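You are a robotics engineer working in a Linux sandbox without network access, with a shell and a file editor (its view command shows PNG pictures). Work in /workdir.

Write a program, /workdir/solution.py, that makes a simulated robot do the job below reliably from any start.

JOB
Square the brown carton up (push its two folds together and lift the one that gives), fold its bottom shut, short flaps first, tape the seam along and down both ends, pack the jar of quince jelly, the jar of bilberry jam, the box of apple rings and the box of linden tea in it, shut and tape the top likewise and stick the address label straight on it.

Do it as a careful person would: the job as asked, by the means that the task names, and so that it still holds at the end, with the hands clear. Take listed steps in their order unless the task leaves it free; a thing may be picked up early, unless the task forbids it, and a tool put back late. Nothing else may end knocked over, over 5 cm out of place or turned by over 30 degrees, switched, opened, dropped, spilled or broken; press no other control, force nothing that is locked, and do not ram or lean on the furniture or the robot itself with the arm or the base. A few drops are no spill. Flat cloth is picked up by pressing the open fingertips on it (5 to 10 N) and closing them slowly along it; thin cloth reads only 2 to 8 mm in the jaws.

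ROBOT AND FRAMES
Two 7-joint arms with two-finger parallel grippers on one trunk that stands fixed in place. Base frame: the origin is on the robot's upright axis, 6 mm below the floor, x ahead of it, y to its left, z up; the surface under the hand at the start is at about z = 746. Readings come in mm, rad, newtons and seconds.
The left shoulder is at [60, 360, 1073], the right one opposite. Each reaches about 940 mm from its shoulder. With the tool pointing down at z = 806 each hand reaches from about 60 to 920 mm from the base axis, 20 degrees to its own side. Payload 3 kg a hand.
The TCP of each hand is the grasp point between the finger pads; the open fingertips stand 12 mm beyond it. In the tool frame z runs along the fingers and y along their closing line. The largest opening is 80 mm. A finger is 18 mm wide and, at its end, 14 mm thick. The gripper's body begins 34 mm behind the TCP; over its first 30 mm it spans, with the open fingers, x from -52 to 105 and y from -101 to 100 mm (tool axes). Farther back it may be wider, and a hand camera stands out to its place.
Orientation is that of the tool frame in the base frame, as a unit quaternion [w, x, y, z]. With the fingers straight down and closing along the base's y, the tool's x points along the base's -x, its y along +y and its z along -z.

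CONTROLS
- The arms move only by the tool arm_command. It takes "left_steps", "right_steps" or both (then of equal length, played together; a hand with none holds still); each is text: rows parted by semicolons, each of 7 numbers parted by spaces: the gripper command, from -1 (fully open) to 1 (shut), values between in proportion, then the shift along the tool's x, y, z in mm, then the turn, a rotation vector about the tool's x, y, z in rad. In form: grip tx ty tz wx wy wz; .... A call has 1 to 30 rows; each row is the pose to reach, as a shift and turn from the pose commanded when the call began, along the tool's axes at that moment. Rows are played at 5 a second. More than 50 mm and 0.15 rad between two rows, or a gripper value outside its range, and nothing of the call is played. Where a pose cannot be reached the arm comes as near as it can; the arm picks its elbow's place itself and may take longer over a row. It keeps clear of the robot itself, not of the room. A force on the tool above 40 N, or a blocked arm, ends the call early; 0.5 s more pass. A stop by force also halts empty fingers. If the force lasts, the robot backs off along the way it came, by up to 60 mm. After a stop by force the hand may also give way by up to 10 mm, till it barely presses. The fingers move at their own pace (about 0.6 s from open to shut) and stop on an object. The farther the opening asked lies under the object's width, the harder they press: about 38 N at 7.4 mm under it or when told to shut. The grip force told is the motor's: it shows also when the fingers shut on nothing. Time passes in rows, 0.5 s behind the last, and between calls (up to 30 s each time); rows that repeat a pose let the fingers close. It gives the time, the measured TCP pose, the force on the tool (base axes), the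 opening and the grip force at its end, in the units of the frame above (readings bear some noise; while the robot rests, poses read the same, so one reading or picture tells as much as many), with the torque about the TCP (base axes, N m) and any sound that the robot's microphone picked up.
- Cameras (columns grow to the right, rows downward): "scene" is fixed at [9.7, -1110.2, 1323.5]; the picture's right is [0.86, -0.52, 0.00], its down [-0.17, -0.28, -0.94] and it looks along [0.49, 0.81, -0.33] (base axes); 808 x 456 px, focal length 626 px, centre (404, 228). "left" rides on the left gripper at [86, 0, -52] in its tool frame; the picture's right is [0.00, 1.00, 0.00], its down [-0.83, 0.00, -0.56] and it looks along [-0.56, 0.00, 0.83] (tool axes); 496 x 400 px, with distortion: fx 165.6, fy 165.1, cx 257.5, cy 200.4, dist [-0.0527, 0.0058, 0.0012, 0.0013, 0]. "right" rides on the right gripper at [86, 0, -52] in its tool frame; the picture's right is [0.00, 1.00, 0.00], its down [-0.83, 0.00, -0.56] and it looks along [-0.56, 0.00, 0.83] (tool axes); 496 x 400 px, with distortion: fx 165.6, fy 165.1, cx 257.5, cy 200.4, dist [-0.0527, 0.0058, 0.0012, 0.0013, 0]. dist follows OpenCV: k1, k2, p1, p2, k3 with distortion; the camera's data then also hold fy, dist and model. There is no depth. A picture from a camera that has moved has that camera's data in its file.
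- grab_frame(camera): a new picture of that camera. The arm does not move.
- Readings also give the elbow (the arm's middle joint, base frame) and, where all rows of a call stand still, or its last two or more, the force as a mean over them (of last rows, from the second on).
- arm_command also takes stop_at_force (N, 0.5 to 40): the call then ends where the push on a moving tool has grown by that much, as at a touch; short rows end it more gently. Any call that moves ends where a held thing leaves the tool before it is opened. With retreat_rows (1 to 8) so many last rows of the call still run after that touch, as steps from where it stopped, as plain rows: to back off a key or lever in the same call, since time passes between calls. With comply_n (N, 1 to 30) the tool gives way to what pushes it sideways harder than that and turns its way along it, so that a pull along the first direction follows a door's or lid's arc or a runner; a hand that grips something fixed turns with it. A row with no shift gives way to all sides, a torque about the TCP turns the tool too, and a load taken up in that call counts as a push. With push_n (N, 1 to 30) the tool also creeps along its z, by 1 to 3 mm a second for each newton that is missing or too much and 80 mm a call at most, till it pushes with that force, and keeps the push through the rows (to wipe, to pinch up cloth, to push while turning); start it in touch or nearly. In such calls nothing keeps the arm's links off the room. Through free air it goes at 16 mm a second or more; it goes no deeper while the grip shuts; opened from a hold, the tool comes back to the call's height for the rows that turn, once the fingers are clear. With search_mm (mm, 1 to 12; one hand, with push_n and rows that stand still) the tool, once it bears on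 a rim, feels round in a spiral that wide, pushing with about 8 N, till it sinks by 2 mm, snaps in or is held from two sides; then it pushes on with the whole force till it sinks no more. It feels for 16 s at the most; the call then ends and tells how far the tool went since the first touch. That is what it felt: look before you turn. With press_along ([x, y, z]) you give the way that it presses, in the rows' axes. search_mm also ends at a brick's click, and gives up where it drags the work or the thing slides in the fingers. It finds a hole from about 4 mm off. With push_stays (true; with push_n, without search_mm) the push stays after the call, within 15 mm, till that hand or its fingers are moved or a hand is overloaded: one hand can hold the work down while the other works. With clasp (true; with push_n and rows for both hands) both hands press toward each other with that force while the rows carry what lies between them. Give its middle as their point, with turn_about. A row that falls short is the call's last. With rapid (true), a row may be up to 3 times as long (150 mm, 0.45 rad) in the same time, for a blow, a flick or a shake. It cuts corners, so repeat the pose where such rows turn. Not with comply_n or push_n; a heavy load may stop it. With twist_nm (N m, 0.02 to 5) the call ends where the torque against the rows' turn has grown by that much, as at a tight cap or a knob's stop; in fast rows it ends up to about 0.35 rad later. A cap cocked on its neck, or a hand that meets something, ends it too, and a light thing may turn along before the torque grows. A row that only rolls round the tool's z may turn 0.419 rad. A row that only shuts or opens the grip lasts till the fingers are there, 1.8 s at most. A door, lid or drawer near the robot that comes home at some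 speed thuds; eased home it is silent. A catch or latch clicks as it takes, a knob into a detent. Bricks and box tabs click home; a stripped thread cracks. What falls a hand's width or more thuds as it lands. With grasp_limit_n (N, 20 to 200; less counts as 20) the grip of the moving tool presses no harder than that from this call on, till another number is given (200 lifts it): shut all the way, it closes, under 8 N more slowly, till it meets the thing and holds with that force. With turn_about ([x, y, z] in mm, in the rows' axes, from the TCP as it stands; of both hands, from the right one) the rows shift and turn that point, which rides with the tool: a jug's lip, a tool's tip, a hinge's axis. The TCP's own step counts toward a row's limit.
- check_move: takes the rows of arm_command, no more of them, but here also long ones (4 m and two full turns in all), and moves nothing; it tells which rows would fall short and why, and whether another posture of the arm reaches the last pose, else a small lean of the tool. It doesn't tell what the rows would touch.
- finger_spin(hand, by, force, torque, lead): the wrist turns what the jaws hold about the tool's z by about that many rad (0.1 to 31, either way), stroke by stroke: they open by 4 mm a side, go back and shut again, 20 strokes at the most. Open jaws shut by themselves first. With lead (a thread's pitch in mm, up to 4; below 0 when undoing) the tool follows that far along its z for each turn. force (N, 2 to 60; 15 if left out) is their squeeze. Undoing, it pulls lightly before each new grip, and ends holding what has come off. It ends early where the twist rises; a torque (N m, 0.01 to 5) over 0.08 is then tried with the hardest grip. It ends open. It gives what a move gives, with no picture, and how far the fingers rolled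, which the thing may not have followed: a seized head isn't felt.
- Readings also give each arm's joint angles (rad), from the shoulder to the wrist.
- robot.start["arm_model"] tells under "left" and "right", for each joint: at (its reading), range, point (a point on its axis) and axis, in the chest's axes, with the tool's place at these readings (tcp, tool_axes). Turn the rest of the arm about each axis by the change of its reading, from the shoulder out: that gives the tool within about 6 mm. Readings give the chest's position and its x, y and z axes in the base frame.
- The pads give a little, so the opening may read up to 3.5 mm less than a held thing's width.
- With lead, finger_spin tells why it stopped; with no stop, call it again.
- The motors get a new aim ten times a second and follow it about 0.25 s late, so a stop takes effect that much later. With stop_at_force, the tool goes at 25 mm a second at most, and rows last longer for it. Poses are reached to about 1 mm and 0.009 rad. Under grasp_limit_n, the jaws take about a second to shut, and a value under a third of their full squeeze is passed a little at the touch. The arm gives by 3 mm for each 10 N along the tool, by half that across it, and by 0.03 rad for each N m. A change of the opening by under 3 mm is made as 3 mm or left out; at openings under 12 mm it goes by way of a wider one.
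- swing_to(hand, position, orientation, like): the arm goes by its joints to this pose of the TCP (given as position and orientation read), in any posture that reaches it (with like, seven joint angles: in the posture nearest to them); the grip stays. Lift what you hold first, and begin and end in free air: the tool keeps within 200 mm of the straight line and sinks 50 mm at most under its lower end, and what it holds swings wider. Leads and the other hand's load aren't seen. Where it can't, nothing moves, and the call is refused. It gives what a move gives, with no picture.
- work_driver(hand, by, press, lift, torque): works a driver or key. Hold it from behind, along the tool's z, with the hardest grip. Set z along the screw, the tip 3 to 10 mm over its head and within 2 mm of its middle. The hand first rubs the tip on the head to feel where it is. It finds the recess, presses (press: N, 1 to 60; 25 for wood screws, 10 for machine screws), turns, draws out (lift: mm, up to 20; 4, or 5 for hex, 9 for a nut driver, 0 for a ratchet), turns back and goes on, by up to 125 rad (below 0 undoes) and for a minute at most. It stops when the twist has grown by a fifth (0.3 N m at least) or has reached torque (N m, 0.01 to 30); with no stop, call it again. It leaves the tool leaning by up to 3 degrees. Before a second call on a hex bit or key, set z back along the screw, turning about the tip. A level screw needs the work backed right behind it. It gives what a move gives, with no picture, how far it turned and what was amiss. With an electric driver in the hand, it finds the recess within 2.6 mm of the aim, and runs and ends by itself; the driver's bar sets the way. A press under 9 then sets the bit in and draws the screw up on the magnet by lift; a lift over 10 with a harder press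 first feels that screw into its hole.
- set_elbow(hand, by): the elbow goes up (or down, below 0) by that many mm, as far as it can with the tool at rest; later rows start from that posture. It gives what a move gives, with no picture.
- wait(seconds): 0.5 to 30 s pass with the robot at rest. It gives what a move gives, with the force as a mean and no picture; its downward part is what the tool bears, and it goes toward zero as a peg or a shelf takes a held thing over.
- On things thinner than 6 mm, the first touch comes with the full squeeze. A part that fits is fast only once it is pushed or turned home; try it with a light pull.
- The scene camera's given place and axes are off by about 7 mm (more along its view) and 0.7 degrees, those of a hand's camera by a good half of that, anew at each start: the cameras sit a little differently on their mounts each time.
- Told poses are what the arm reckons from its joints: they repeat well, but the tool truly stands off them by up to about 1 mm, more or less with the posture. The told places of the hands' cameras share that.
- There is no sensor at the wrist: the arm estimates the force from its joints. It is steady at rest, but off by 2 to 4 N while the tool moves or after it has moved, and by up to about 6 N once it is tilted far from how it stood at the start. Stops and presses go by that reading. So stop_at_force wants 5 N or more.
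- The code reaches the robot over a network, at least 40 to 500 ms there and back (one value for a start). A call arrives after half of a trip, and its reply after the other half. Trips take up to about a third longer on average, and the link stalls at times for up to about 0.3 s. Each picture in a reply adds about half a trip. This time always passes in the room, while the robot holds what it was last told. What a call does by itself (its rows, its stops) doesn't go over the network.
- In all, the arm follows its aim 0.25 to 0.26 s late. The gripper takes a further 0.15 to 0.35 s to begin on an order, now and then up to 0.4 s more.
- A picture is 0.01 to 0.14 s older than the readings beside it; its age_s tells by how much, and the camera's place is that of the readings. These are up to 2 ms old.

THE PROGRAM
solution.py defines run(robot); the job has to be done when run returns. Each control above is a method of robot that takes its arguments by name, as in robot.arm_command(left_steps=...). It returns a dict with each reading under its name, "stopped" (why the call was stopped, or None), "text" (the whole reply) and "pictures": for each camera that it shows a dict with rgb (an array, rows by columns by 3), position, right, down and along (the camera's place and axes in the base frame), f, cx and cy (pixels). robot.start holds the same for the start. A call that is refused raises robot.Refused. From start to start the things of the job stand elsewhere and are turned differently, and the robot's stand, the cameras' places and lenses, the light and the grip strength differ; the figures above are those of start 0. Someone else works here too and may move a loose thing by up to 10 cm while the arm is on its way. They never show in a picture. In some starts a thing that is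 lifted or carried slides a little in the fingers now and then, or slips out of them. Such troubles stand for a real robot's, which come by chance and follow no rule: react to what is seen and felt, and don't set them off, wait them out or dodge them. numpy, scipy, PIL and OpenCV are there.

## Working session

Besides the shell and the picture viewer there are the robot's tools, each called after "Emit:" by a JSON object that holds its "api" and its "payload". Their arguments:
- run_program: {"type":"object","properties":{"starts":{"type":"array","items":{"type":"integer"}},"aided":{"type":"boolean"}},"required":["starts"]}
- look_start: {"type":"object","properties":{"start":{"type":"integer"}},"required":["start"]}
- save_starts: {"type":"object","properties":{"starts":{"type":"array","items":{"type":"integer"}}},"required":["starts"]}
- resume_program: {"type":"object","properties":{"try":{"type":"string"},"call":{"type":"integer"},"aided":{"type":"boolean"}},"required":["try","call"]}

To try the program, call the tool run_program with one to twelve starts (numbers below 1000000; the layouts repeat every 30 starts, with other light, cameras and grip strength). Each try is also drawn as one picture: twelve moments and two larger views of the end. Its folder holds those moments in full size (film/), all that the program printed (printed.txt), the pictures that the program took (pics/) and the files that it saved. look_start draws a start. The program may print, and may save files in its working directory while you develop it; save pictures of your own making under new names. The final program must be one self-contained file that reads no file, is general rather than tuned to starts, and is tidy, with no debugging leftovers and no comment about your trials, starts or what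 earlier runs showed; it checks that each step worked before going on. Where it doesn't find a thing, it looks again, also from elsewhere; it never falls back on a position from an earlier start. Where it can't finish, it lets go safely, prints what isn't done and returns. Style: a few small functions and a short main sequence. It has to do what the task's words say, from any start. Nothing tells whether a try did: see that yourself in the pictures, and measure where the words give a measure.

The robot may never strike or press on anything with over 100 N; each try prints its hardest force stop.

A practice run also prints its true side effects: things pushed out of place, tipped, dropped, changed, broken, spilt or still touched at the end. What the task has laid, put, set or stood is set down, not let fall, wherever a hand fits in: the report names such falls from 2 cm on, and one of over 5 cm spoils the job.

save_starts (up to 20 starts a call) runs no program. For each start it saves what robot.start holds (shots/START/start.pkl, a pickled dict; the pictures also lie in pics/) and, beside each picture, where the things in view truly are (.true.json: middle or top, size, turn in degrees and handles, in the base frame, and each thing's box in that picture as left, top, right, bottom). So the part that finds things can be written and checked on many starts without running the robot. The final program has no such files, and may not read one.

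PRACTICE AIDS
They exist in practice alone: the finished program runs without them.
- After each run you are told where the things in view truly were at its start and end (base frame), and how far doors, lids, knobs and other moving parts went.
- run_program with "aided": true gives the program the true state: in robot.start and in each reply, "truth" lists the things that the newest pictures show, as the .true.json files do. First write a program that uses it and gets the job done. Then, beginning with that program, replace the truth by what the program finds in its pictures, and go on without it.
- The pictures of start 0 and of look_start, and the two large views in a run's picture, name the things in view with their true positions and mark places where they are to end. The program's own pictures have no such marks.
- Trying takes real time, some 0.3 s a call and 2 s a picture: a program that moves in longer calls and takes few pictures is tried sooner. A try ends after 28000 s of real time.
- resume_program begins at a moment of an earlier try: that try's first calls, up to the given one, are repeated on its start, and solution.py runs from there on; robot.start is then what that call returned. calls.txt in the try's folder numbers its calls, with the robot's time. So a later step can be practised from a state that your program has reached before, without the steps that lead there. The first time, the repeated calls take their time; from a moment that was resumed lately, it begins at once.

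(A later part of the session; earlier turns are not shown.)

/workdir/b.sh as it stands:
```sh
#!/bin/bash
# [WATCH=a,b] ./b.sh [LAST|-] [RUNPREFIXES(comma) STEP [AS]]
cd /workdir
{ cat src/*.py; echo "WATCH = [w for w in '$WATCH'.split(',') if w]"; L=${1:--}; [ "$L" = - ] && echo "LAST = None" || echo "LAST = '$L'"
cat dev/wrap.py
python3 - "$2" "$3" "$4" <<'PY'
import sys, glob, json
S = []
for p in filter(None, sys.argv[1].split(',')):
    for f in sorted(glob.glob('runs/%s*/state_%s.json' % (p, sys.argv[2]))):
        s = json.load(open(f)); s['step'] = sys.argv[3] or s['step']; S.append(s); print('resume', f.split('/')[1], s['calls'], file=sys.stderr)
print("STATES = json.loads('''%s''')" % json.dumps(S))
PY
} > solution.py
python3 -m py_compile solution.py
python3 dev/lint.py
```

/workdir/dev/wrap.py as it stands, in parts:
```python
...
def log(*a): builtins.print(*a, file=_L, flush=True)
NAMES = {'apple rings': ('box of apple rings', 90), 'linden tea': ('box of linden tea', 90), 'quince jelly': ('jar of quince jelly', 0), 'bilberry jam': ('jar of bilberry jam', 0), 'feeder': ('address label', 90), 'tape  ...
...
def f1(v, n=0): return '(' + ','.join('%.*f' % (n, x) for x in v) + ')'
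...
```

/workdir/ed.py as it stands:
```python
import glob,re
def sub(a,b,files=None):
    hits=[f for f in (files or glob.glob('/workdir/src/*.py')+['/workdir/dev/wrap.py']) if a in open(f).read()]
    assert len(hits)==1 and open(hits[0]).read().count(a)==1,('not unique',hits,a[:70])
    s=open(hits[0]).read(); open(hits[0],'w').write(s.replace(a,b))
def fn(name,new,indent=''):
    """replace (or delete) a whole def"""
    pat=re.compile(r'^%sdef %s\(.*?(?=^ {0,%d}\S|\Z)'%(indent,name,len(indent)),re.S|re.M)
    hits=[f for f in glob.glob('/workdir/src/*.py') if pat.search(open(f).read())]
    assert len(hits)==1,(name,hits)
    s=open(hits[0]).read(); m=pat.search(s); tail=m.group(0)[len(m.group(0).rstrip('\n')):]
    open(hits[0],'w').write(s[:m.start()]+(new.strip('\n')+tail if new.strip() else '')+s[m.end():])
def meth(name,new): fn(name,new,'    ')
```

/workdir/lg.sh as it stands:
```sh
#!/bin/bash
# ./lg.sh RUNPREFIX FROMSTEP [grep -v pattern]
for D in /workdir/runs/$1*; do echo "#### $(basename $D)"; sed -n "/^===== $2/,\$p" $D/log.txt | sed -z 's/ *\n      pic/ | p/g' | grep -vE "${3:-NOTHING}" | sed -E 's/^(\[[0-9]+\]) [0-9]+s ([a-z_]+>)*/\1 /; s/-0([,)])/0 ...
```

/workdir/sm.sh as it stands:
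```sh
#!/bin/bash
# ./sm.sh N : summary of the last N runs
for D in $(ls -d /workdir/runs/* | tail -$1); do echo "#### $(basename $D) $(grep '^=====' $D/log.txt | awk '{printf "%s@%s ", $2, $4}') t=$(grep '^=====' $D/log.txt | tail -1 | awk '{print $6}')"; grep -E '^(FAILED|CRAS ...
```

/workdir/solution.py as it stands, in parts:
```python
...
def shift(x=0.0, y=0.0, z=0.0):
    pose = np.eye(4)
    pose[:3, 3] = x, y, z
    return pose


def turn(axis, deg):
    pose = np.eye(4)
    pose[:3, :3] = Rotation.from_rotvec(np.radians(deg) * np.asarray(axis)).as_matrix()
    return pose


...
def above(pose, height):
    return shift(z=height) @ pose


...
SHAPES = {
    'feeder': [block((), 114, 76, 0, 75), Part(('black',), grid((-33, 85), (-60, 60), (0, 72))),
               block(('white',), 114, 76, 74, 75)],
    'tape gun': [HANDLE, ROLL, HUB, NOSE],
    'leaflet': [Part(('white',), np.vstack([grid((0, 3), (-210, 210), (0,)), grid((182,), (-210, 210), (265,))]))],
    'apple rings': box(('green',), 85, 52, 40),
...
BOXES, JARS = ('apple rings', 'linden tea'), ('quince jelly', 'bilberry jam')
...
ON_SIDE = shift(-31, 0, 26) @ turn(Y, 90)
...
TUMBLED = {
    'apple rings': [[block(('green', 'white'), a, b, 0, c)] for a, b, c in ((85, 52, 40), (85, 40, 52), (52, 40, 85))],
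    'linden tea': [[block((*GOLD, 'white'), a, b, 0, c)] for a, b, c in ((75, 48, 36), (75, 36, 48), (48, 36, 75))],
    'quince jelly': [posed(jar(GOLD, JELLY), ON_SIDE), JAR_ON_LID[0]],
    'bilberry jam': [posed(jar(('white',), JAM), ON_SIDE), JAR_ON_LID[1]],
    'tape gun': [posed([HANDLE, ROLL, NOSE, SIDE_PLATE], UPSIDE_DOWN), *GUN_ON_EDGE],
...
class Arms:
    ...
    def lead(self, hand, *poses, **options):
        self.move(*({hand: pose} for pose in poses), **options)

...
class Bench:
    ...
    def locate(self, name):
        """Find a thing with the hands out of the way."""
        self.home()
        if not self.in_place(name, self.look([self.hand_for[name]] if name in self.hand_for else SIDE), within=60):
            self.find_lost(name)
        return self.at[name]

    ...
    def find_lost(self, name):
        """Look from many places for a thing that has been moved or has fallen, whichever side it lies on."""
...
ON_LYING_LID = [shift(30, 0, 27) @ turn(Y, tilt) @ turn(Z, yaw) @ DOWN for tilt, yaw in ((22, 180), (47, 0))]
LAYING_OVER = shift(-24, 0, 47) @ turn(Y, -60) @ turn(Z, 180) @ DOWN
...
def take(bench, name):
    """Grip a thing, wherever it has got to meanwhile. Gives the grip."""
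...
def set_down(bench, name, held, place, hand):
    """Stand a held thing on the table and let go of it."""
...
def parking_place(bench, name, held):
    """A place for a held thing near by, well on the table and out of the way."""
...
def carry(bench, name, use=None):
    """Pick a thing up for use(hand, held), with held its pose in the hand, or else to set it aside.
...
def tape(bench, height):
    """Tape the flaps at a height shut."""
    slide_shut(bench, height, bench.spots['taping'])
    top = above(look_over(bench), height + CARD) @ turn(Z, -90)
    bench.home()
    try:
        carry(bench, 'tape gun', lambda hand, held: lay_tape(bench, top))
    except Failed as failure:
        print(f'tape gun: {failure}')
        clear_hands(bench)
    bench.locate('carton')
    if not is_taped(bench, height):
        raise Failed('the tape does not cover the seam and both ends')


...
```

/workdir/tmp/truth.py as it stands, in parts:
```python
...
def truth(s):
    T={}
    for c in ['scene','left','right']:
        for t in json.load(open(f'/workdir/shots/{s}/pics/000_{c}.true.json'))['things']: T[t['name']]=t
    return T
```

```bash
cd /workdir; cat dev/x27.py; sed -n 1,200p src/h_carton.py; cat src/k_label.py
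```

```text
def trial(bench):
    arms = bench.arms
    arms.opening = dict.fromkeys(SIDE, 80)
    bench.at['carton'] = level(509, 71, bench.top, 97)
    bench.at['tape gun'] = level(525, -510, bench.top, 9)
    bench.locate('tape gun')
    grip = take(bench, 'tape gun')
    arms.lead('right', above(grip, 200), speed=100)
    edge = shift(z=60) @ turn(Y, -7) @ turn(X, 90) @ shift(-38, -9.5, -29)
    spot = level(520, -250, bench.top, 0)
    top = above(spot, 200) @ shift(12, 0, 100) @ turn(Y, 10) @ DOWN
    arms.lead('right', above(spot, 200) @ edge @ GUN_GRIP)
    bench.travel({'left': above(top, 60)}, 400)
    arms.feel('left', top)
    arms.grip(['left'], 0)
    arms.let_go(['right'])
    arms.lead('right', shift(y=-150) @ arms.aimed['right'])
    bench.home(['right'], 560)
    arms.lead('left', above(top, -170))
    arms.feel('left', above(top, -203), 20)
    arms.let_go(['left'])
    bench.home(['left'])
    bench.at['tape gun'] = level(480, -280, bench.top, 9)
    bench.find_lost('tape gun')
    carry(bench, 'tape gun')
    bench.locate('tape gun')
# ------------------------------------------------------------------ erecting and shutting the carton


def slide_flat(bench):
    """Slide the flat carton to its spot under the fingertips of both hands."""
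    arms, goal = bench.arms, bench.spots['squaring'] @ inv(FLAT_TO_TUBE)
    for _ in range(5):
        start = bench.locate('carton')
        if apart(start, goal, 200) < 16:
            return
        path = [pose @ inv(start) for pose in slide_path(bench, start, goal) if abs(yaw_of(inv(start) @ pose)) < 110]
        frame = level(*start[:3, 3], -yaw_of(path[-1]) / 2)
        press = both(lambda hand: tips((0, SIDE[hand] * 120, 11), aim(hand, 0, 90)), frame=frame)
        arms.opening = dict.fromkeys(SIDE, 0)
        bench.travel(moved(shift(z=150), press))
        if bench.in_place('carton', bench.look()):
            arms.move(moved(shift(z=12), press))
            arms.move(press, speed=10)
            press = arms.bear(SIDE, 3)
            arms.move(*(moved(change, press) for change in path), speed=90, spin=30)
            bench.at['carton'] = path[-1] @ start
        arms.move(moved(shift(z=30), arms.aimed))
        arms.opening = dict.fromkeys(SIDE, 80)
    raise Failed('the flat carton does not slide to its place')


def square_up(bench):
    """Push the folds together, lift the right one till the walls are square, and tuck a flap in to keep them so."""
    arms = bench.arms
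    slide_flat(bench)
    arms.opening = dict.fromkeys(SIDE, 50)
    tube = bench.approach('carton', lambda: both(fold_side, frame=above(bench.at['carton'], 130) @ FLAT_TO_TUBE))
    tube = tube @ FLAT_TO_TUBE
    arms.move(both(fold_side, frame=above(tube, 12)))
    arms.move(both(fold_side, frame=above(tube, -2)), speed=6)
    arms.bear(SIDE, 2.5)
    felt = {hand: above(tube, (arms.pose(hand) - tube @ fold_side(hand))[2, 3]) for hand in SIDE}

    def push(angle, depth):
        return {hand: felt[hand] @ fold_push(hand, angle, depth) for hand in SIDE}
    arms.move(push(1.2, -10), push(1.2, -3), push(1.2, 5), push(8, 6), speed=12)
    if apart(arms.pose('right'), arms.aimed['right'], 0) < 2:
        raise Failed('the fingers have missed the folds')
    arms.move(*(push(angle, np.interp(angle, (15, 45, 92), (6, 3, 4))) for angle in range(12, 93, 4)), speed=45)
    arms.bear(['right'], 4.5, slack=3)
    arms.lead('left', tube @ shift(y=15, z=3) @ fold_push('left', 92), speed=30)
    arms.opening['left'] = 0
    arms.lead('left', tube @ shift(y=30, z=130) @ fold_push('left', 92), tube @ tips((-50, 190, 220), aim('left', 70)),
              tube @ shift(y=25, z=30) @ flap_tuck(-10))
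    arms.call('set_elbow', hand='left', by=300)
    tuck = [tube @ flap_tuck(angle) for angle in range(-10, 81, 15)]
    arms.lead('left', *tuck, speed=50)
    arms.lead('left', *tuck[::-1], tube @ shift(y=40) @ flap_tuck(-10), speed=50)
    arms.lead('right', tube @ shift(y=-40, z=40) @ fold_push('right', 92), speed=30)
    arms.opening = dict.fromkeys(SIDE, 80)
    bench.expect(TUBE[1], tube)


def roll_over(bench, start, end, spot):
    """Clasp the carton by its end walls, roll it from one (height, roll) to another, and set it down on a spot."""
    arms = bench.arms
    arms.opening = dict.fromkeys(SIDE, 80)
    bench.locate('carton')
    carton = look_over(bench)
    bench.travel(both(clasp, *start, 25, frame=carton), 300)
    arms.move(both(clasp, *start, frame=carton), speed=25)
    arms.move(*(both(clasp, 180, start[1] + t * (end[1] - start[1]), frame=between(carton, spot, t))
                for t in np.linspace(0, 1, 13)), both(clasp, end[0] + 12, end[1], frame=spot), speed=100)
    arms.move(both(clasp, *end, frame=spot), both(clasp, *end, 25, frame=spot), speed=25)
    arms.move(both(clasp, 200, end[1], 40, frame=spot), both(clasp, 330, end[1], 80, frame=spot))


def look_over(bench):
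    """Bring the hands over the carton from both sides, and give its pose."""
    height = size_of(bench, 'carton')[2] + 150
    return bench.approach('carton', lambda: both(lambda hand: shift(0, SIDE[hand] * 200, height) @ aim(hand, 0, 45),
                                                 frame=shift(*bench.at['carton'][:3, 3])))


def stand_up(bench):
    roll_over(bench, (105, -45), (137, 45), bench.spots['folding'] @ shift(16))
    bench.expect(ON_FLAPS[1], bench.spots['folding'])


def turn_over(bench):
    slide_shut(bench, BOTTOM_RIM, bench.spots['folding'])
    roll_over(bench, (105, -180), (85, 0), bench.spots['folding'])
    bench.expect(OPEN, bench.spots['folding'])


def crease(bench, hand, height):
    """Fold a short flap down by its edge, so that it stays half shut."""
    arms = bench.arms
    rim = above(look_over(bench), height)

    def press(*places, **pace):
        arms.lead(hand, *(rim @ edge_press(hand, *place) for place in places), **pace)
    arms.opening[hand] = 0
    bench.home(set(SIDE) - {hand}, 450)
    press((0, -50), (0, -8))
    press((0, 3), speed=20)
    rim = above(rim, (arms.bear([hand], 2.5, slack=6)[hand] - rim @ edge_press(hand, 0, 3))[2, 3])
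    press(*((angle, 3 - min(angle, 40) / 30) for angle in range(10, 91, 10)), (90, 8), speed=40)
    press(*((angle, 0) for angle in (90, 75, 60, 45, 35)), (35, -50), speed=80)
    arms.opening[hand] = 80


def pinch_flap(arms, hand):
    arms.grip([hand], 0)
    if arms.gap(hand) < 1:
        raise Failed('a long flap is not between the fingers')


def fold_shut(bench, height, upright):
    """Crease the short flaps that still stand upright, hold both down, and fold the long ones over them."""
    arms = bench.arms
    bench.locate('carton')
    for hand in upright:
        crease(bench, hand, height)
        bench.locate('carton')
    rim = above(bench.at['carton'], height)
    bench.travel({'left': rim @ short_press('left', 30), 'right': rim @ shift(y=-50, z=25) @ short_press('right', 30)})
    arms.lead('right', above(rim @ short_press('right', 30), 25))
    arms.move(*(both(short_press, angle, frame=rim) for angle in (30, 45, 60, 75, 92)), speed=40)
    arms.lead('right', rim @ long_pinch('right', 10), speed=80)
    pinch_flap(arms, 'right')
    arms.lead('right', *(rim @ long_pinch('right', angle) for angle in (22, 34, 45)), spin=20)
    arms.lead('left', *(rim @ tips(point, aim('left', pitch=22), -9) for point in ((12, 0, 30), (20, 0, 120))), speed=80)
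    arms.lead('right', *(rim @ long_pinch('right', angle) for angle in (55, 64, 72)), spin=20)
    arms.lead('left', shift(y=100, z=30) @ arms.aimed['left'], above(rim @ long_pinch('left', 0, 120), 60),
              rim @ long_pinch('left', 8, 60), rim @ long_pinch('left', 8))
    pinch_flap(arms, 'left')
    arms.lead('left', *(rim @ long_pinch('left', angle) for angle in range(20, 69, 12)), spin=20)
    arms.move(both(long_pinch, 55, frame=rim), both(long_pinch, 36, frame=rim), spin=30)
    arms.grip(SIDE, 30)
    arms.move(both(long_pinch, 36, 60, frame=rim))
    arms.opening = dict.fromkeys(SIDE, 80)


def slide_shut(bench, height, goal):
    """Press the long flaps down with both hands and slide the carton to a goal, unless it is there."""
    arms = bench.arms

    def over(part):
        carton = bench.at['carton']
        return both(long_press, 15, 30, frame=level(*carton[:2, 3], bench.top + height, part * yaw_of(carton)))
    for _ in range(4):
        if apart(bench.locate('carton'), goal, 300) < 20:
            return
        arms.opening = dict.fromkeys(SIDE, 0)
        bench.travel(over(.25), height + 160)
        arms.move(over(.5), over(.75), over(1))
        if bench.in_place('carton', bench.look()):
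            start, end = above(bench.at['carton'], height), above(goal, height)
            arms.move(*(both(long_press, angle, frame=start) for angle in (15, 30, 45, 55)), speed=50)
            arms.move(*(both(long_press, angle, frame=start) for angle in (70, 80, 92)), speed=25)
            press = arms.bear(SIDE, 4.5)
            arms.move(*(moved(between(start, end, t) @ inv(start), press) for t in np.linspace(.1, 1, 10)),
                      speed=100, spin=30)
            bench.at['carton'] = goal
            arms.move(*(both(long_press, angle, frame=end) for angle in (90, 70, 50, 30)), speed=80)
        arms.move(over(1), over(.75), over(.5), over(.25))
        arms.opening = dict.fromkeys(SIDE, 80)
    raise Failed('the carton does not slide to its place')


def fold_bottom(bench):
    fold_shut(bench, BOTTOM_RIM, ['right'])
    bench.expect(BOTTOM_UP, bench.at['carton'])


def fold_top(bench):
    fold_shut(bench, TOP_RIM, ['right', 'left'])
    bench.expect(TOP_UP, bench.at['carton'])


# ------------------------------------------------------------------ labelling


def take_label(bench):
    """Pinch the end that hangs over the feeder, from the side, and peel the label off. Gives the hand's swivel."""
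    arms = bench.arms
    feeder = bench.approach('feeder', lambda: {'left': bench.at['feeder'] @ shift(-20, 0, 200) @ DOWN})
    label = above(feeder, 75.5)
    beside = label @ shift(0, 45, 6)
    swivel = next((angle for angle in range(0, 50, 5) if stretch('left', beside @ label_pinch(angle)) < 695), 50)
    pinch = label_pinch(swivel)
    arms.opening['left'] = 40
    arms.lead('left', beside @ shift(-20, 5, 100) @ pinch, beside @ pinch)
    arms.lead('left', label @ shift(0, 10, 6) @ pinch, label @ pinch, speed=30)
    arms.grip(['left'], 0)
    arms.lead('left', above(label, 45) @ pinch, label @ shift(-10, 0, 90) @ pinch, speed=30)
    return swivel


def check_label_held(bench, place, pinch):
    """Bring the label over its place, and see from the right hand that it has come along."""
    bench.travel({'left': above(pinch, 40)}, 230)
    bench.travel({'right': place @ shift(60, -20, 240) @ aim('right', pitch=25)})
    if fit(LABEL, bench.look(['right']), place @ shift(0, -2, 48) @ turn(X, 28))[1] < .35:
        raise Failed('the label is not in the hand')


def lay_label(bench, place, swivel):
    """Lay the label's free edge on the carton, hold it there while the left hand lets go, and dab it down."""
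    arms, aslant = bench.arms, turn(Z, swivel) @ aim('right', 20, 90)

    def dab(x, y):
        touch = place @ tips((x, y, 0), aslant, 9)
        arms.lead('right', above(arms.aimed['right'], 16), above(touch, 16), speed=80)
        arms.lead('right', above(touch, -3), speed=25)
        arms.bear(['right'], 3)
    pinch = place @ shift(0, -4, 18) @ label_pinch(swivel, 9)
    check_label_held(bench, place, pinch)
    arms.opening['right'] = 0
    bench.travel({'right': place @ tips((40, -90, 40), aslant)}, 200)
    arms.lead('left', above(pinch, 25), pinch, speed=30)
    dab(40, -20)
    dab(-35 + swivel / 2, -27)
    arms.grip(['left'], 8)
    arms.lead('left', shift(y=45, z=6) @ pinch, speed=20)
    arms.lead('left', shift(y=150, z=100) @ pinch)
    for spot in ((0, 0), (42, -24), (42, 26), (-42, 26)):
        dab(*spot)


def find_label(bench):
    """The label's pose on the carton."""
    views = look_at_ends(bench)
    bench.in_place('carton', views)
    place = bench.at['carton'] @ LABEL_PLACE
    rough, _ = next(scan(LABEL, views, place[:3, 3], (160, 160), lambda spots: norm(spots - place[:3, 3], axis=2) < 50))
    label, quality = fit(LABEL, views, level(*rough[:3, 3], wrap(yaw_of(rough), 180)))
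    if quality < .5:
        raise Failed('the label is not on the carton')
    return label


def stick_label(bench):
    slide_shut(bench, TOP_RIM, bench.spots['folding'] @ turn(Z, 90))
    place = look_over(bench) @ LABEL_PLACE
    lay_label(bench, place, take_label(bench))
    bench.arms.opening = dict.fromkeys(SIDE, 80)
    bench.home()


def press_label(bench):
    """Dab the whole label down with the flat fingertips."""
    arms, label = bench.arms, find_label(bench)
    dabs = [label @ tips((x * (-1) ** row, y, 0), aim('right', 0, 90))
            for row, y in enumerate((-29, -10, 10, 29)) for x in (-42, -14, 14, 42)]
    arms.opening['right'] = 0
    bench.travel({'right': above(dabs[0], 15)}, 200)
    arms.lead('right', above(dabs[0], -2), speed=15)
    depth = (arms.bear(['right'], 3.5)['right'] - dabs[0])[2, 3]
    arms.lead('right', *(above(dab, depth + height) for dab in dabs for height in (11, 0, 0, 11)), speed=25)
    arms.lead('right', above(dabs[-1], 40))
    arms.opening['right'] = 80
    bench.home()
    if abs(wrap(yaw_of(find_label(bench)) - yaw_of(bench.at['carton']), 90)) > 8:
        raise Failed('the label does not lie straight')
```

```bash
cd /workdir; python3 - <<'E'
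from ed import *
sub("lambda hand, held: lay_tape","lambda *_: lay_tape")
E
cat > dev/x29.py <<'E'
def attempt(bench, act): act(bench); return True
def trial(bench):
    arms = bench.arms
    for i, name in enumerate(JARS):
        log('CHECK ---- setting up', name)
        grip = take(bench, name); hand = bench.hand_for[name]
        arms.lead(hand, above(grip, 100), speed=100)
        bench.shapes[name], held = TUMBLED[name][0], inv(LAYING_OVER)
        set_down(bench, name, held, parking_place(bench, name, held), hand)
        bench.at[name] = bench.at[name] @ turn(Z, 180)
        keep = ON_LYING_LID[:]
        ON_LYING_LID[:] = [turn(Z, 180) @ shift(-4) @ g for g in keep]
        grip = take(bench, name); hand = bench.hand_for[name]
        ON_LYING_LID[:] = keep
        held = inv(grip) @ bench.at[name] @ turn(Z, 180) @ ON_SIDE
        arms.lead(hand, above(grip, 100), speed=100)
        bench.shapes[name] = SHAPES[name]
        set_down(bench, name, held, parking_place(bench, name, held), hand)
        log('CHECK ---- recovering', name)
        bench.find_lost(name)
        carry(bench, name)
        bench.locate(name)
        log('CHECK end', name, [f1([*t['centre'], t['tilt']]) for t in [arms.robot.truth[NAMES[name][0]]]])
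STEPS = [survey, make_room, trial]
E
./b.sh; cat dev/x29.py >> solution.py; python3 -m py_compile solution.py
```

```text
(no output)
```

Emit:
{"api": "run_program", "payload": {"starts": [105,1,4,6], "aided": true}}

```text
start 105: the program ran to its end; ended at 415 s after 260 calls; force stops 0; side effects: none; picture: runs/100_start105/film.png
truly, at the start (base frame, mm): brown carton middle [612.0, 16.0, 749.0], turned -91.0 degrees; jar of quince jelly middle [807.0, 4.0, 778.0], turned 26.0 degrees; brown carton inside top [567.0, 17.0, 836.0], turned -91.0 degrees; jar of bilberry jam middle [778.0, -318.0, 778.0], turned 4.0 degrees; box of apple rings middle [537.0, -330.0, 767.0], turned 19.0 degrees; box of linden tea middle [574.0, 313.0, 765.0], turned 155.0 degrees; address label middle [746.0, 316.0, 823.0], turned -105.0 degrees; brown carton right bottom flap middle [518.0, -187.0, 752.0], turned to -0.0 degrees (shut 90.0, open 0.0); brown carton back bottom flap middle [515.0, -152.0, 759.0], turned to 0.0 degrees (shut 90.0, open 0.0); brown carton right wall middle [608.0, -189.0, 752.0], turned to 2.0 degrees (shut 90.0, open 0.0); brown carton back wall middle [608.0, -154.0, 759.0], turned to 178.0 degrees (shut 90.0, open 0.0); brown carton right top flap middle [698.0, -191.0, 752.0], turned to -0.0 degrees (shut 90.0, open 0.0); brown carton back top flap middle [702.0, -156.0, 759.0], turned to 0.0 degrees (shut 90.0, open 0.0); label feeder middle [771.0, 309.0, 785.0], turned -105.0 degrees; brown carton front bottom flap middle [518.0, 18.0, 749.0], turned to 0.0 degrees (shut 90.0, open 0.0); blue tape gun middle [673.0, -475.0, 776.0], turned 16.0 degrees
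truly, at the end (base frame, mm): brown carton middle [612.0, 16.0, 749.0], turned -91.0 degrees; jar of quince jelly middle [486.0, 467.0, 773.0], turned 86.0 degrees; brown carton inside top [567.0, 17.0, 836.0], turned -91.0 degrees; jar of bilberry jam middle [778.0, -317.0, 779.0], turned 4.0 degrees; box of apple rings middle [758.0, -387.0, 792.0], turned -11.0 degrees; box of linden tea middle [638.0, 479.0, 765.0], turned 125.0 degrees; address label middle [746.0, 316.0, 823.0], turned -105.0 degrees; brown carton right bottom flap middle [518.0, -187.0, 752.0], turned to -0.0 degrees (shut 90.0, open 0.0); brown carton back bottom flap middle [515.0, -152.0, 759.0], turned to 0.0 degrees (shut 90.0, open 0.0); brown carton right wall middle [608.0, -189.0, 752.0], turned to 2.0 degrees (shut 90.0, open 0.0); brown carton back wall middle [608.0, -154.0, 759.0], turned to 178.0 degrees (shut 90.0, open 0.0); brown carton left bottom flap middle [523.0, 53.0, 756.0], turned to 0.0 degrees (shut 90.0, open 0.0); brown carton right top flap middle [698.0, -191.0, 752.0], turned to -0.0 degrees (shut 90.0, open 0.0); brown carton back top flap middle [702.0, -156.0, 759.0], turned to 0.0 degrees (shut 90.0, open 0.0); blue tape gun middle [668.0, -485.0, 776.0], turned 15.0 degrees; label feeder middle [771.0, 309.0, 785.0], turned -105.0 degrees
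truly, parts that move: brown carton right bottom flap turns from 90 (shut) to 0 (open) degrees: -0 at the start, -0 to -0 on the way, -0 at the end; brown carton back bottom flap turns from 90 (shut) to 0 (open) degrees: 0 at the start, 0 to 0 on the way, 0 at the end; brown carton right wall turns from 90 (shut) to 0 (open) degrees: 2 at the start, 2 to 2 on the way, 2 at the end; brown carton back wall turns from 90 (shut) to 0 (open) degrees: 178 at the start, 178 to 178 on the way, 178 at the end; brown carton right top flap turns from 90 (shut) to 0 (open) degrees: -0 at the start, -0 to -0 on the way, -0 at the end; brown carton back top flap turns from 90 (shut) to 0 (open) degrees: 0 at the start, 0 to 0 on the way, 0 at the end; brown carton front bottom flap turns from 90 (shut) to 0 (open) degrees: 0 at the start, 0 to 0 on the way, 0 at the end; brown carton left wall turns from 90 (shut) to 0 (open) degrees: 2 at the start, 2 to 2 on the way, 2 at the end
FAILED trial

start 1: the program ran to its end; ended at 414 s after 194 calls; force stops 0; side effects: none; picture: runs/100_start1/film.png
truly, at the start (base frame, mm): jar of quince jelly middle [420.0, 257.0, 771.0], turned 8.0 degrees; brown carton inside top [475.0, -2.0, 829.0], turned -94.0 degrees; jar of bilberry jam middle [479.0, -364.0, 771.0], turned -35.0 degrees; box of apple rings middle [337.0, -310.0, 760.0], turned -105.0 degrees; box of linden tea middle [548.0, 176.0, 758.0], turned -24.0 degrees; address label middle [606.0, 296.0, 816.0], turned -85.0 degrees; brown carton right wall middle [504.0, -210.0, 745.0], turned to 2.0 degrees (shut 90.0, open 0.0); brown carton back wall middle [507.0, -175.0, 752.0], turned to 178.0 degrees (shut 90.0, open 0.0); brown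 carton right bottom flap middle [414.0, -204.0, 745.0], turned to -0.0 degrees (shut 90.0, open 0.0); brown carton back bottom flap middle [413.0, -168.0, 752.0], turned to 0.0 degrees (shut 90.0, open 0.0); brown carton right top flap middle [594.0, -217.0, 745.0], turned to -0.0 degrees (shut 90.0, open 0.0); brown carton back top flap middle [600.0, -182.0, 752.0], turned to 0.0 degrees (shut 90.0, open 0.0); label feeder middle [632.0, 298.0, 778.0], turned -85.0 degrees; brown carton front bottom flap middle [426.0, 1.0, 742.0], turned to 0.0 degrees (shut 90.0, open 0.0); leaflet middle [794.0, -281.0, 873.0], turned -99.0 degrees; brown carton left bottom flap middle [432.0, 36.0, 749.0], turned to 0.0 degrees (shut 90.0, open 0.0)
truly, at the end (base frame, mm): brown carton middle [519.0, -6.0, 742.0], turned -94.0 degrees; jar of quince jelly middle [794.0, 193.0, 766.0], turned 0.0 degrees; brown carton inside top [475.0, -2.0, 829.0], turned -94.0 degrees; jar of bilberry jam middle [740.0, -580.0, 772.0], turned -5.0 degrees; box of apple rings middle [599.0, -420.0, 760.0], turned -105.0 degrees; box of linden tea middle [519.0, 438.0, 758.0], turned -24.0 degrees; address label middle [606.0, 296.0, 816.0], turned -85.0 degrees; label feeder middle [632.0, 298.0, 778.0], turned -85.0 degrees; brown carton right wall middle [504.0, -210.0, 745.0], turned to 2.0 degrees (shut 90.0, open 0.0); brown carton back wall middle [507.0, -175.0, 752.0], turned to 178.0 degrees (shut 90.0, open 0.0); brown carton right bottom flap middle [414.0, -204.0, 745.0], turned to -0.0 degrees (shut 90.0, open 0.0); brown carton back bottom flap middle [413.0, -168.0, 752.0], turned to 0.0 degrees (shut 90.0, open 0.0); brown carton right top flap middle [594.0, -217.0, 745.0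], turned to -0.0 degrees (shut 90.0, open 0.0); brown carton back top flap middle [600.0, -182.0, 752.0], turned to 0.0 degrees (shut 90.0, open 0.0); blue tape gun middle [487.0, -540.0, 769.0], turned -4.0 degrees; leaflet middle [794.0, -281.0, 873.0], turned -99.0 degrees
truly, parts that move: brown carton right wall turns from 90 (shut) to 0 (open) degrees: 2 at the start, 2 to 2 on the way, 2 at the end; brown carton back wall turns from 90 (shut) to 0 (open) degrees: 178 at the start, 178 to 178 on the way, 178 at the end; brown carton right bottom flap turns from 90 (shut) to 0 (open) degrees: -0 at the start, -0 to -0 on the way, -0 at the end; brown carton back bottom flap turns from 90 (shut) to 0 (open) degrees: 0 at the start, 0 to 0 on the way, 0 at the end; brown carton right top flap turns from 90 (shut) to 0 (open) degrees: -0 at the start, -0 to -0 on the way, -0 at the end; brown carton back top flap turns from 90 (shut) to 0 (open) degrees: 0 at the start, 0 to 0 on the way, 0 at the end; brown carton front bottom flap turns from 90 (shut) to 0 (open) degrees: 0 at the start, 0 to 0 on the way, 0 at the end; brown carton left bottom flap turns from 90 (shut) to 0 (open) degrees: 0 at the start, 0 to 0 on the way, 0 at the end
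FAILED trial

start 4: the program ran to its end; ended at 595 s after 338 calls; force stops 0; side effects: none; picture: runs/100_start4/film.png
truly, at the start (base frame, mm): brown carton middle [398.0, 49.0, 734.0], turned -78.0 degrees; jar of quince jelly middle [387.0, 241.0, 764.0], turned 167.0 degrees; brown carton inside top [355.0, 40.0, 821.0], turned -78.0 degrees; jar of bilberry jam middle [532.0, -302.0, 764.0], turned -124.0 degrees; box of apple rings middle [408.0, -340.0, 753.0], turned -149.0 degrees; box of linden tea middle [516.0, 335.0, 751.0], turned 95.0 degrees; address label middle [673.0, 248.0, 808.0], turned -59.0 degrees; leaflet middle [762.0, -103.0, 865.0], turned -73.0 degrees; brown carton left top flap middle [479.0, 103.0, 741.0], turned to 0.0 degrees (shut 90.0, open 0.0); brown carton left wall middle [391.0, 84.0, 741.0], turned to 2.0 degrees (shut 90.0, open 0.0); brown carton right top flap middle [529.0, -132.0, 737.0], turned to -0.0 degrees (shut 90.0, open 0.0); brown carton back top flap middle [526.0, -97.0, 744.0], turned to 0.0 degrees (shut 90.0, open 0.0); brown carton front top flap middle [490.0, 69.0, 734.0], turned to 0.0 degrees (shut 90.0, open 0.0); label feeder middle [695.0, 261.0, 770.0], turned -59.0 degrees; brown carton right wall middle [442.0, -151.0, 737.0], turned to 2.0 degrees (shut 90.0, open 0.0); brown carton back wall middle [434.0, -117.0, 744.0], turned to 178.0 degrees (shut 90.0, open 0.0)
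truly, at the end (base frame, mm): brown carton middle [398.0, 49.0, 734.0], turned -78.0 degrees; jar of quince jelly middle [461.0, 463.0, 764.0], turned 170.0 degrees; brown carton inside top [355.0, 40.0, 821.0], turned -78.0 degrees; jar of bilberry jam middle [645.0, -328.0, 764.0], turned 114.0 degrees; box of apple rings middle [719.0, -439.0, 753.0], turned -149.0 degrees; box of linden tea middle [516.0, 335.0, 751.0], turned 95.0 degrees; address label middle [673.0, 248.0, 808.0], turned -59.0 degrees; brown carton right wall middle [442.0, -151.0, 737.0], turned to 2.0 degrees (shut 90.0, open 0.0); brown carton back wall middle [434.0, -117.0, 744.0], turned to 178.0 degrees (shut 90.0, open 0.0); brown carton right bottom flap middle [354.0, -170.0, 737.0], turned to -0.0 degrees (shut 90.0, open 0.0); brown carton right top flap middle [529.0, -132.0, 737.0], turned to -0.0 degrees (shut 90.0, open 0.0); blue tape gun middle [503.0, -507.0, 762.0], turned 17.0 degrees; label feeder middle [695.0, 261.0, 770.0], turned -59.0 degrees; brown carton left top flap middle [479.0, 103.0, 741.0], turned to 0.0 degrees (shut 90.0, open 0.0); brown carton back bottom flap middle [342.0, -136.0, 744.0], turned to 0.0 degrees (shut 90.0, open 0.0); brown carton back top flap middle [526.0, -97.0, 744.0], turned to 0.0 degrees (shut 90.0, open 0.0)
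truly, parts that move: brown carton left top flap turns from 90 (shut) to 0 (open) degrees: 0 at the start, 0 to 0 on the way, 0 at the end; brown carton left wall turns from 90 (shut) to 0 (open) degrees: 2 at the start, 2 to 2 on the way, 2 at the end; brown carton right top flap turns from 90 (shut) to 0 (open) degrees: -0 at the start, -0 to -0 on the way, -0 at the end; brown carton back top flap turns from 90 (shut) to 0 (open) degrees: 0 at the start, 0 to 0 on the way, 0 at the end; brown carton front top flap turns from 90 (shut) to 0 (open) degrees: 0 at the start, 0 to 0 on the way, 0 at the end; brown carton right wall turns from 90 (shut) to 0 (open) degrees: 2 at the start, 2 to 2 on the way, 2 at the end; brown carton back wall turns from 90 (shut) to 0 (open) degrees: 178 at the start, 178 to 178 on the way, 178 at the end; brown carton right bottom flap turns from 90 (shut) to 0 (open) degrees: -0 at the start, -0 to -0 on the way, -0 at the end

start 6: the program ran to its end; ended at 826 s after 486 calls; force stops 0; side effects: none; picture: runs/100_start6/film.png
truly, at the start (base frame, mm): brown carton middle [584.0, 77.0, 741.0], turned -120.0 degrees; jar of quince jelly middle [439.0, 267.0, 770.0], turned 25.0 degrees; brown carton inside top [545.0, 99.0, 828.0], turned -120.0 degrees; jar of bilberry jam middle [546.0, -266.0, 770.0], turned -114.0 degrees; box of apple rings middle [431.0, -262.0, 759.0], turned 78.0 degrees; box of linden tea middle [645.0, 291.0, 757.0], turned 177.0 degrees; address label middle [730.0, 309.0, 814.0], turned -85.0 degrees; label feeder middle [756.0, 311.0, 777.0], turned -85.0 degrees; brown carton back top flap middle [580.0, -117.0, 751.0], turned to 0.0 degrees (shut 90.0, open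 0.0); brown carton left bottom flap middle [523.0, 152.0, 748.0], turned to 0.0 degrees (shut 90.0, open 0.0); brown carton back wall middle [499.0, -70.0, 751.0], turned to 178.0 degrees (shut 90.0, open 0.0); brown carton front bottom flap middle [502.0, 124.0, 741.0], turned to 0.0 degrees (shut 90.0, open 0.0); brown carton left wall middle [601.0, 107.0, 748.0], turned to 2.0 degrees (shut 90.0, open 0.0); blue tape gun middle [613.0, -446.0, 768.0], turned 16.0 degrees; leaflet middle [887.0, -16.0, 872.0], turned -95.0 degrees; brown carton front top flap middle [665.0, 30.0, 741.0], turned to 0.0 degrees (shut 90.0, open 0.0)
truly, at the end (base frame, mm): brown carton middle [584.0, 77.0, 741.0], turned -120.0 degrees; jar of quince jelly middle [584.0, 476.0, 770.0], turned 26.0 degrees; brown carton inside top [545.0, 99.0, 828.0], turned -120.0 degrees; jar of bilberry jam middle [725.0, -293.0, 770.0], turned -121.0 degrees; box of apple rings middle [400.0, -379.0, 759.0], turned 78.0 degrees; box of linden tea middle [760.0, 461.0, 757.0], turned 177.0 degrees; address label middle [730.0, 309.0, 814.0], turned -85.0 degrees; brown carton left bottom flap middle [523.0, 152.0, 748.0], turned to 0.0 degrees (shut 90.0, open 0.0); brown carton front bottom flap middle [502.0, 124.0, 741.0], turned to 0.0 degrees (shut 90.0, open 0.0); blue tape gun middle [613.0, -446.0, 768.0], turned 16.0 degrees; brown carton right wall middle [481.0, -101.0, 744.0], turned to 2.0 degrees (shut 90.0, open 0.0); brown carton back top flap middle [580.0, -117.0, 751.0], turned to 0.0 degrees (shut 90.0, open 0.0); brown carton back wall middle [499.0, -70.0, 751.0], turned to 178.0 degrees (shut 90.0, open 0.0); brown carton left wall middle [601.0, 107.0, 748.0], turned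 to 2.0 degrees (shut 90.0, open 0.0); brown carton right bottom flap middle [404.0, -56.0, 744.0], turned to -0.0 degrees (shut 90.0, open 0.0); label feeder middle [756.0, 311.0, 777.0], turned -85.0 degrees
truly, parts that move: brown carton back top flap turns from 90 (shut) to 0 (open) degrees: 0 at the start, 0 to 0 on the way, 0 at the end; brown carton left bottom flap turns from 90 (shut) to 0 (open) degrees: 0 at the start, 0 to 0 on the way, 0 at the end; brown carton back wall turns from 90 (shut) to 0 (open) degrees: 178 at the start, 178 to 178 on the way, 178 at the end; brown carton front bottom flap turns from 90 (shut) to 0 (open) degrees: 0 at the start, 0 to 0 on the way, 0 at the end; brown carton left wall turns from 90 (shut) to 0 (open) degrees: 2 at the start, 2 to 2 on the way, 2 at the end; brown carton front top flap turns from 90 (shut) to 0 (open) degrees: 0 at the start, 0 to 0 on the way, 0 at the end; brown carton left top flap turns from 90 (shut) to 0 (open) degrees: 0 at the start, 0 to 0 on the way, 0 at the end; brown carton right top flap turns from 90 (shut) to 0 (open) degrees: -0 at the start, -0 to -0 on the way, -0 at the end
```

```bash
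cd /workdir; T=16 W=200 ./sm.sh 4
```

```text
#### 100_start1 survey@0 make_room@20 trial@92  t=201.8
[86] feel:509 L(520,440,772) e(0,0,0) F(-2,-1,1) g47 ## stopped in row 2 (left hand): the force on the tool changed by as much as was asked; the commanded pose now lies on the row's line, as far along
CHECK ---- setting up quince jelly
 [105] in_place quince jelly False (.19,.33) (800.0,220.0,-110.4) true (794,193,766,0,98)
CHECK fallen quince jelly (0.17,0.67,0.50) (62,52,52) (792.7,191.2,-114.5) true ['(794,193,766,0,98)']
 [135] in_place quince jelly False (.17,.21) (792.5,190.7,-112.5) true (794,193,766,0,98)
 [145] in_place quince jelly False (.18,.11) (792.3,190.6,-112.8) true (794,193,766,0,98)
 [155] in_place quince jelly False (.22,.21) (792.6,190.5,-112.5) true (794,193,766,0,98)
 [165] in_place quince jelly False (.21,.36) (791.3,191.8,-107.4) true (794,193,766,0,98)
 [175] in_place quince jelly False (.20,.24) (794.3,190.3,-107.0) true (794,193,766,0,98)
 [185] in_place quince jelly False (.20,.14) (792.9,191.3,-106.8) true (794,193,766,0,98)
FAILED trial the quince jelly could not be gripped
#### 100_start105 survey@0 make_room@20 trial@74  t=148.0
CHECK ---- setting up quince jelly
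 [87] in_place quince jelly False (.29,.31) (460.0,480.0,-22.5) true (486,467,773,86,98)
CHECK fallen quince jelly (0.23,0.56,0.51) (62,52,52) (487.6,469.1,-26.0) true ['(486,467,773,86,98)']
 [117] in_place quince jelly False (.23,.41) (488.4,465.3,-22.6) true (486,467,773,86,98)
 [125] in_place quince jelly False (.34,.35) (488.8,471.7,-30.4) true (486,467,773,86,98)
CHECK fallen quince jelly (0.24,0.55,0.50) (62,52,52) (487.7,468.6,-25.8) true ['(486,467,773,86,98)']
 [155] in_place quince jelly False (.26,.26) (488.7,465.1,-25.8) true (486,467,773,86,98)
 [165] in_place quince jelly False (.23,.35) (488.2,465.1,-22.3) true (486,467,773,86,98)
 [173] in_place quince jelly False (.38,.22) (488.4,470.6,-28.8) true (486,467,773,86,98)
CHECK fallen quince jelly (0.25,0.56,0.49) (62,52,52) (487.3,468.6,-25.4) true ['(486,467,773,86,98)']
 [203] in_place quince jelly False (.23,.38) (488.3,465.8,-22.9) true (486,467,773,86,98)
 [213] in_place quince jelly False (.26,.39) (488.1,465.1,-24.5) true (486,467,773,86,98)
 [221] in_place quince jelly False (.36,.25) (489.1,471.3,-32.4) true (486,467,773,86,98)
CHECK fallen quince jelly (0.22,0.55,0.48) (62,52,52) (487.6,469.2,-26.6) true ['(486,467,773,86,98)']
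 [251] in_place quince jelly False (.23,.41) (488.6,465.5,-21.7) true (486,467,773,86,98)
FAILED trial the quince jelly could not be gripped
#### 100_start4 survey@0 make_room@20 trial@74 end@335  t=594.2
CHECK fallen quince jelly (0.12,0.58,0.16) (62,52,52) (568.1,453.6,-25.4) true ['(568,453,759,-39,98)']
CHECK ---- recovering quince jelly
CHECK fallen quince jelly (0.11,0.20,0.80) (52,52,62) (492.1,452.1,-139.3) true ['(568,453,759,-39,98)']
 [163] in_place quince jelly False (.49,.49) (540.0,460.0,160.5) true (554,449,759,59,98)
CHECK fallen quince jelly (0.16,0.61,0.15) (62,52,52) (553.3,451.2,163.3) true ['(554,449,759,59,98)']
[198] feel:509 L(502,481,798) e(0,0,0) F(2,1,-1) g44 ## stopped in row 2 (left hand): the force on the tool changed by as much as was asked; the commanded pose now lies on the row's line, as far along
CHECK end quince jelly ['(461,463,764,0)']
CHECK ---- setting up bilberry jam
 [217] in_place bilberry jam False (.32,.39) (620.0,-300.0,90.6) true (637,-272,759,6,98)
CHECK fallen bilberry jam (0.35,0.66,0.27) (62,52,52) (637.4,-271.5,95.7) true ['(637,-272,759,6,98)']
CHECK ---- recovering bilberry jam
CHECK fallen bilberry jam (0.34,0.30,0.80) (52,52,62) (617.3,-294.1,-159.8) true ['(637,-272,759,6,98)']
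 [294] in_place bilberry jam False (.27,.59) (600.0,-320.0,-75.7) true (596,-305,759,-76,98)
CHECK fallen bilberry jam (0.28,0.54,0.28) (62,52,52) (596.3,-304.4,-76.7) true ['(596,-305,759,-76,98)']
[329] feel:509 R(621,-299,798) e(0,0,0) F(1,1,0) g44 ## stopped in row 2 (right hand): the force on the tool changed by as much as was asked; the commanded pose now lies on the row's line, as far alon
CHECK end bilberry jam ['(645,-328,764,0)']
#### 100_start6 survey@0 make_room@20 trial@173 end@483  t=825.8
 [236] in_place quince jelly False (.26,.18) (569.8,455.1,-115.8) true (570,454,765,-13,98)
 [246] in_place quince jelly False (.25,.21) (569.6,453.2,-106.0) true (570,454,765,-13,98)
 [256] in_place quince jelly False (.24,.17) (570.3,453.7,-112.8) true (570,454,765,-13,98)
CHECK ---- recovering quince jelly
CHECK fallen quince jelly (0.28,0.34,0.84) (52,52,62) (582.1,485.1,-145.9) true ['(570,454,765,-13,98)']
 [312] in_place quince jelly False (.49,.54) (600.0,480.0,62.5) true (594,464,765,-31,98)
CHECK fallen quince jelly (0.30,0.61,0.60) (62,52,52) (594.3,463.0,59.7) true ['(594,464,765,-31,98)']
CHECK end quince jelly ['(584,476,770,0)']
CHECK ---- setting up bilberry jam
 [366] in_place bilberry jam False (.36,.41) (720.0,-260.0,105.6) true (705,-234,765,27,98)
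CHECK fallen bilberry jam (0.48,0.66,0.36) (62,52,52) (703.8,-234.1,107.8) true ['(705,-234,765,27,98)']
CHECK ---- recovering bilberry jam
CHECK fallen bilberry jam (0.42,0.40,0.73) (52,52,62) (706.1,-303.6,-151.1) true ['(705,-234,765,27,98)']
 [442] in_place bilberry jam False (.63,.63) (720.0,-260.0,-62.9) true (713,-245,765,-156,98)
CHECK fallen bilberry jam (0.49,0.67,0.35) (62,52,52) (712.7,-244.4,-66.9) true ['(713,-245,765,-156,98)']
CHECK end bilberry jam ['(725,-293,770,0)']
```

```bash
cd /workdir; W=190 ./lg.sh 100_start105 make_room | sed -n 1,42p; W=150 ./lg.sh 100_start6 make_room | grep -E "see|CHECK|##" | sed -n 1,22p
```

```text
#### 100_start105
===== make_room call 20 t 17.6
[24] travel:1021 L(808,3,888) g80 
 [25] see quince jelly True (.82,.82) (809.9,2.6,-164.0) true (807,4,778,26,0)
[26] travel:1000 L(810,2,848) g64 
 [27] see quince jelly True (.59,.59) (808.5,3.6,-170.5) true (807,4,778,26,0)
[28] feel:509 L(808,4,803) g64 
[29] grip:1008 L(808,3,803) g44 
[30] carry:1103 L(809,4,903) g44 
[31] travel:1036 L(760,460,843) g44 
[32] feel:509 L(760,460,803) g44 
[33] grip:521 L(760,460,803) g66 
[34] let_go:523 L(752,472,871) g66 
 [38] see quince jelly True (.87,.87) (767.4,468.8,157.9) true (759,461,779,-4,0)
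[42] travel:1021 R(537,-331,866) g80 
 [43] see apple rings True (.98,.98) (536.8,-329.8,-70.8) true (537,-330,767,109,0)
[44] travel:1000 R(537,-330,826) g72 
 [45] see apple rings True (.90,.90) (536.5,-329.3,-70.9) true (537,-330,767,109,0)
[46] feel:509 R(536,-329,781) g72 
[47] grip:1008 R(536,-329,781) g51 
[48] carry:1103 R(536,-329,881) g51 
[49] travel:1036 R(760,-379,822) g51 
[50] feel:509 R(760,-380,799) g51 ## stopped in row 1 (right hand): the force on the tool changed by as much as was asked; the commanded pose now lies on the row's line, as far along as the 
 q [[0.127, -0.403, 0.038, 2.478, 0.019, 1.066, 0.152], [0.182, 0.846, -0.251, 1.546, 0.267, 0.785, -1.562]]
[51] grip:521 R(760,-380,799) g73 
[52] let_go:523 R(760,-380,869) g73 
 [56] see apple rings True (.29,.41) (781.7,-392.9,-59.0) true (758,-387,792,79,45)
[60] travel:1021 L(575,313,862) g80 
 [61] see linden tea True (.50,.50) (574.9,314.8,64.8) true (574,313,765,245,0)
[62] travel:1000 L(575,315,822) g68 
 [63] see linden tea True (.52,.51) (575.1,314.8,64.8) true (574,313,765,245,0)
[64] feel:509 L(574,314,777) g68 
[65] grip:1008 L(575,314,777) g47 
[66] carry:1103 L(574,315,877) g47 
[67] travel:1036 L(640,480,817) g47 
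[68] feel:509 L(640,480,777) g47 
[69] grip:521 L(640,480,777) g69 
[70] let_go:523 L(640,480,847) g69 
 [74] see linden tea True (.87,.87) (639.4,482.3,35.6) true (638,479,765,215,0)
squaring(570.0,40.0,0.0) room 28 folding(570.0,10.0,0.0) room 25 taping(565.7,79.6,95.0) room 89
===== trial call 74 t 148.0
CHECK ---- setting up quince jelly
#### 100_start6
 [25] see quince jelly True (.75,.75) (438.8,267.2,-152.4) true (439,267,770,25,0)
 [27] see quince jelly False (.00,.89) (438.8,267.2,-152.4) true (495,317,771,24,2)
 [33] see quince jelly False (.00,.86) (438.8,267.2,-152.4) true (506,327,770,25,0)
CHECK fallen quince jelly (0.79,0.17,0.55) (52,52,62) (505.8,326.9,-168.7) true ['(506,327,770,25,0)']
 [61] see quince jelly True (.76,.76) (505.7,327.5,-166.9) true (506,327,770,25,0)
 [63] see quince jelly True (.86,.86) (506.0,327.6,-173.2) true (506,327,770,25,0)
 [74] see quince jelly True (.68,.69) (599.0,458.9,-170.1) true (600,460,770,24,0)
 [79] see bilberry jam True (.93,.93) (544.7,-267.0,-167.3) true (546,-266,770,-114,0)
 [81] see bilberry jam True (.82,.82) (544.6,-266.5,-164.4) true (546,-266,770,-114,0)
 [92] see bilberry jam True (.95,.95) (720.2,-300.2,-165.2) true (721,-299,770,-114,0)
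 [97] see apple rings True (.90,.90) (430.8,-261.6,-12.2) true (431,-262,759,168,0)
 [99] see apple rings True (.86,.86) (431.0,-261.5,-12.0) true (431,-262,759,168,0)
 [110] see apple rings True (.84,.84) (399.9,-379.5,-12.3) true (400,-379,759,168,0)
 [115] see linden tea True (.70,.70) (644.6,290.8,86.5) true (645,291,757,267,0)
[119] feel:509 L(562,290,787) g0 ## stopped in row 3 (left hand): the force on the tool changed by as much as was asked; the commanded pose now lies o
 [125] see linden tea False (.14,.82) (644.6,290.8,86.5) true (567,291,757,267,0)
CHECK fallen linden tea (0.85,0.86,0.55,0.37) (75,48,36) (566.2,290.5,87.1) true ['(567,291,757,177,0)']
 [153] see linden tea True (.64,.64) (566.4,290.1,86.5) true (567,291,757,267,0)
 [160] see linden tea True (.59,.63) (546.3,290.3,86.8) true (547,291,757,267,0)
 [162] see linden tea True (.46,.44) (546.5,290.2,86.7) true (547,291,757,267,0)
 [173] see linden tea True (.82,.82) (759.6,460.5,84.7) true (760,461,757,267,0)
```

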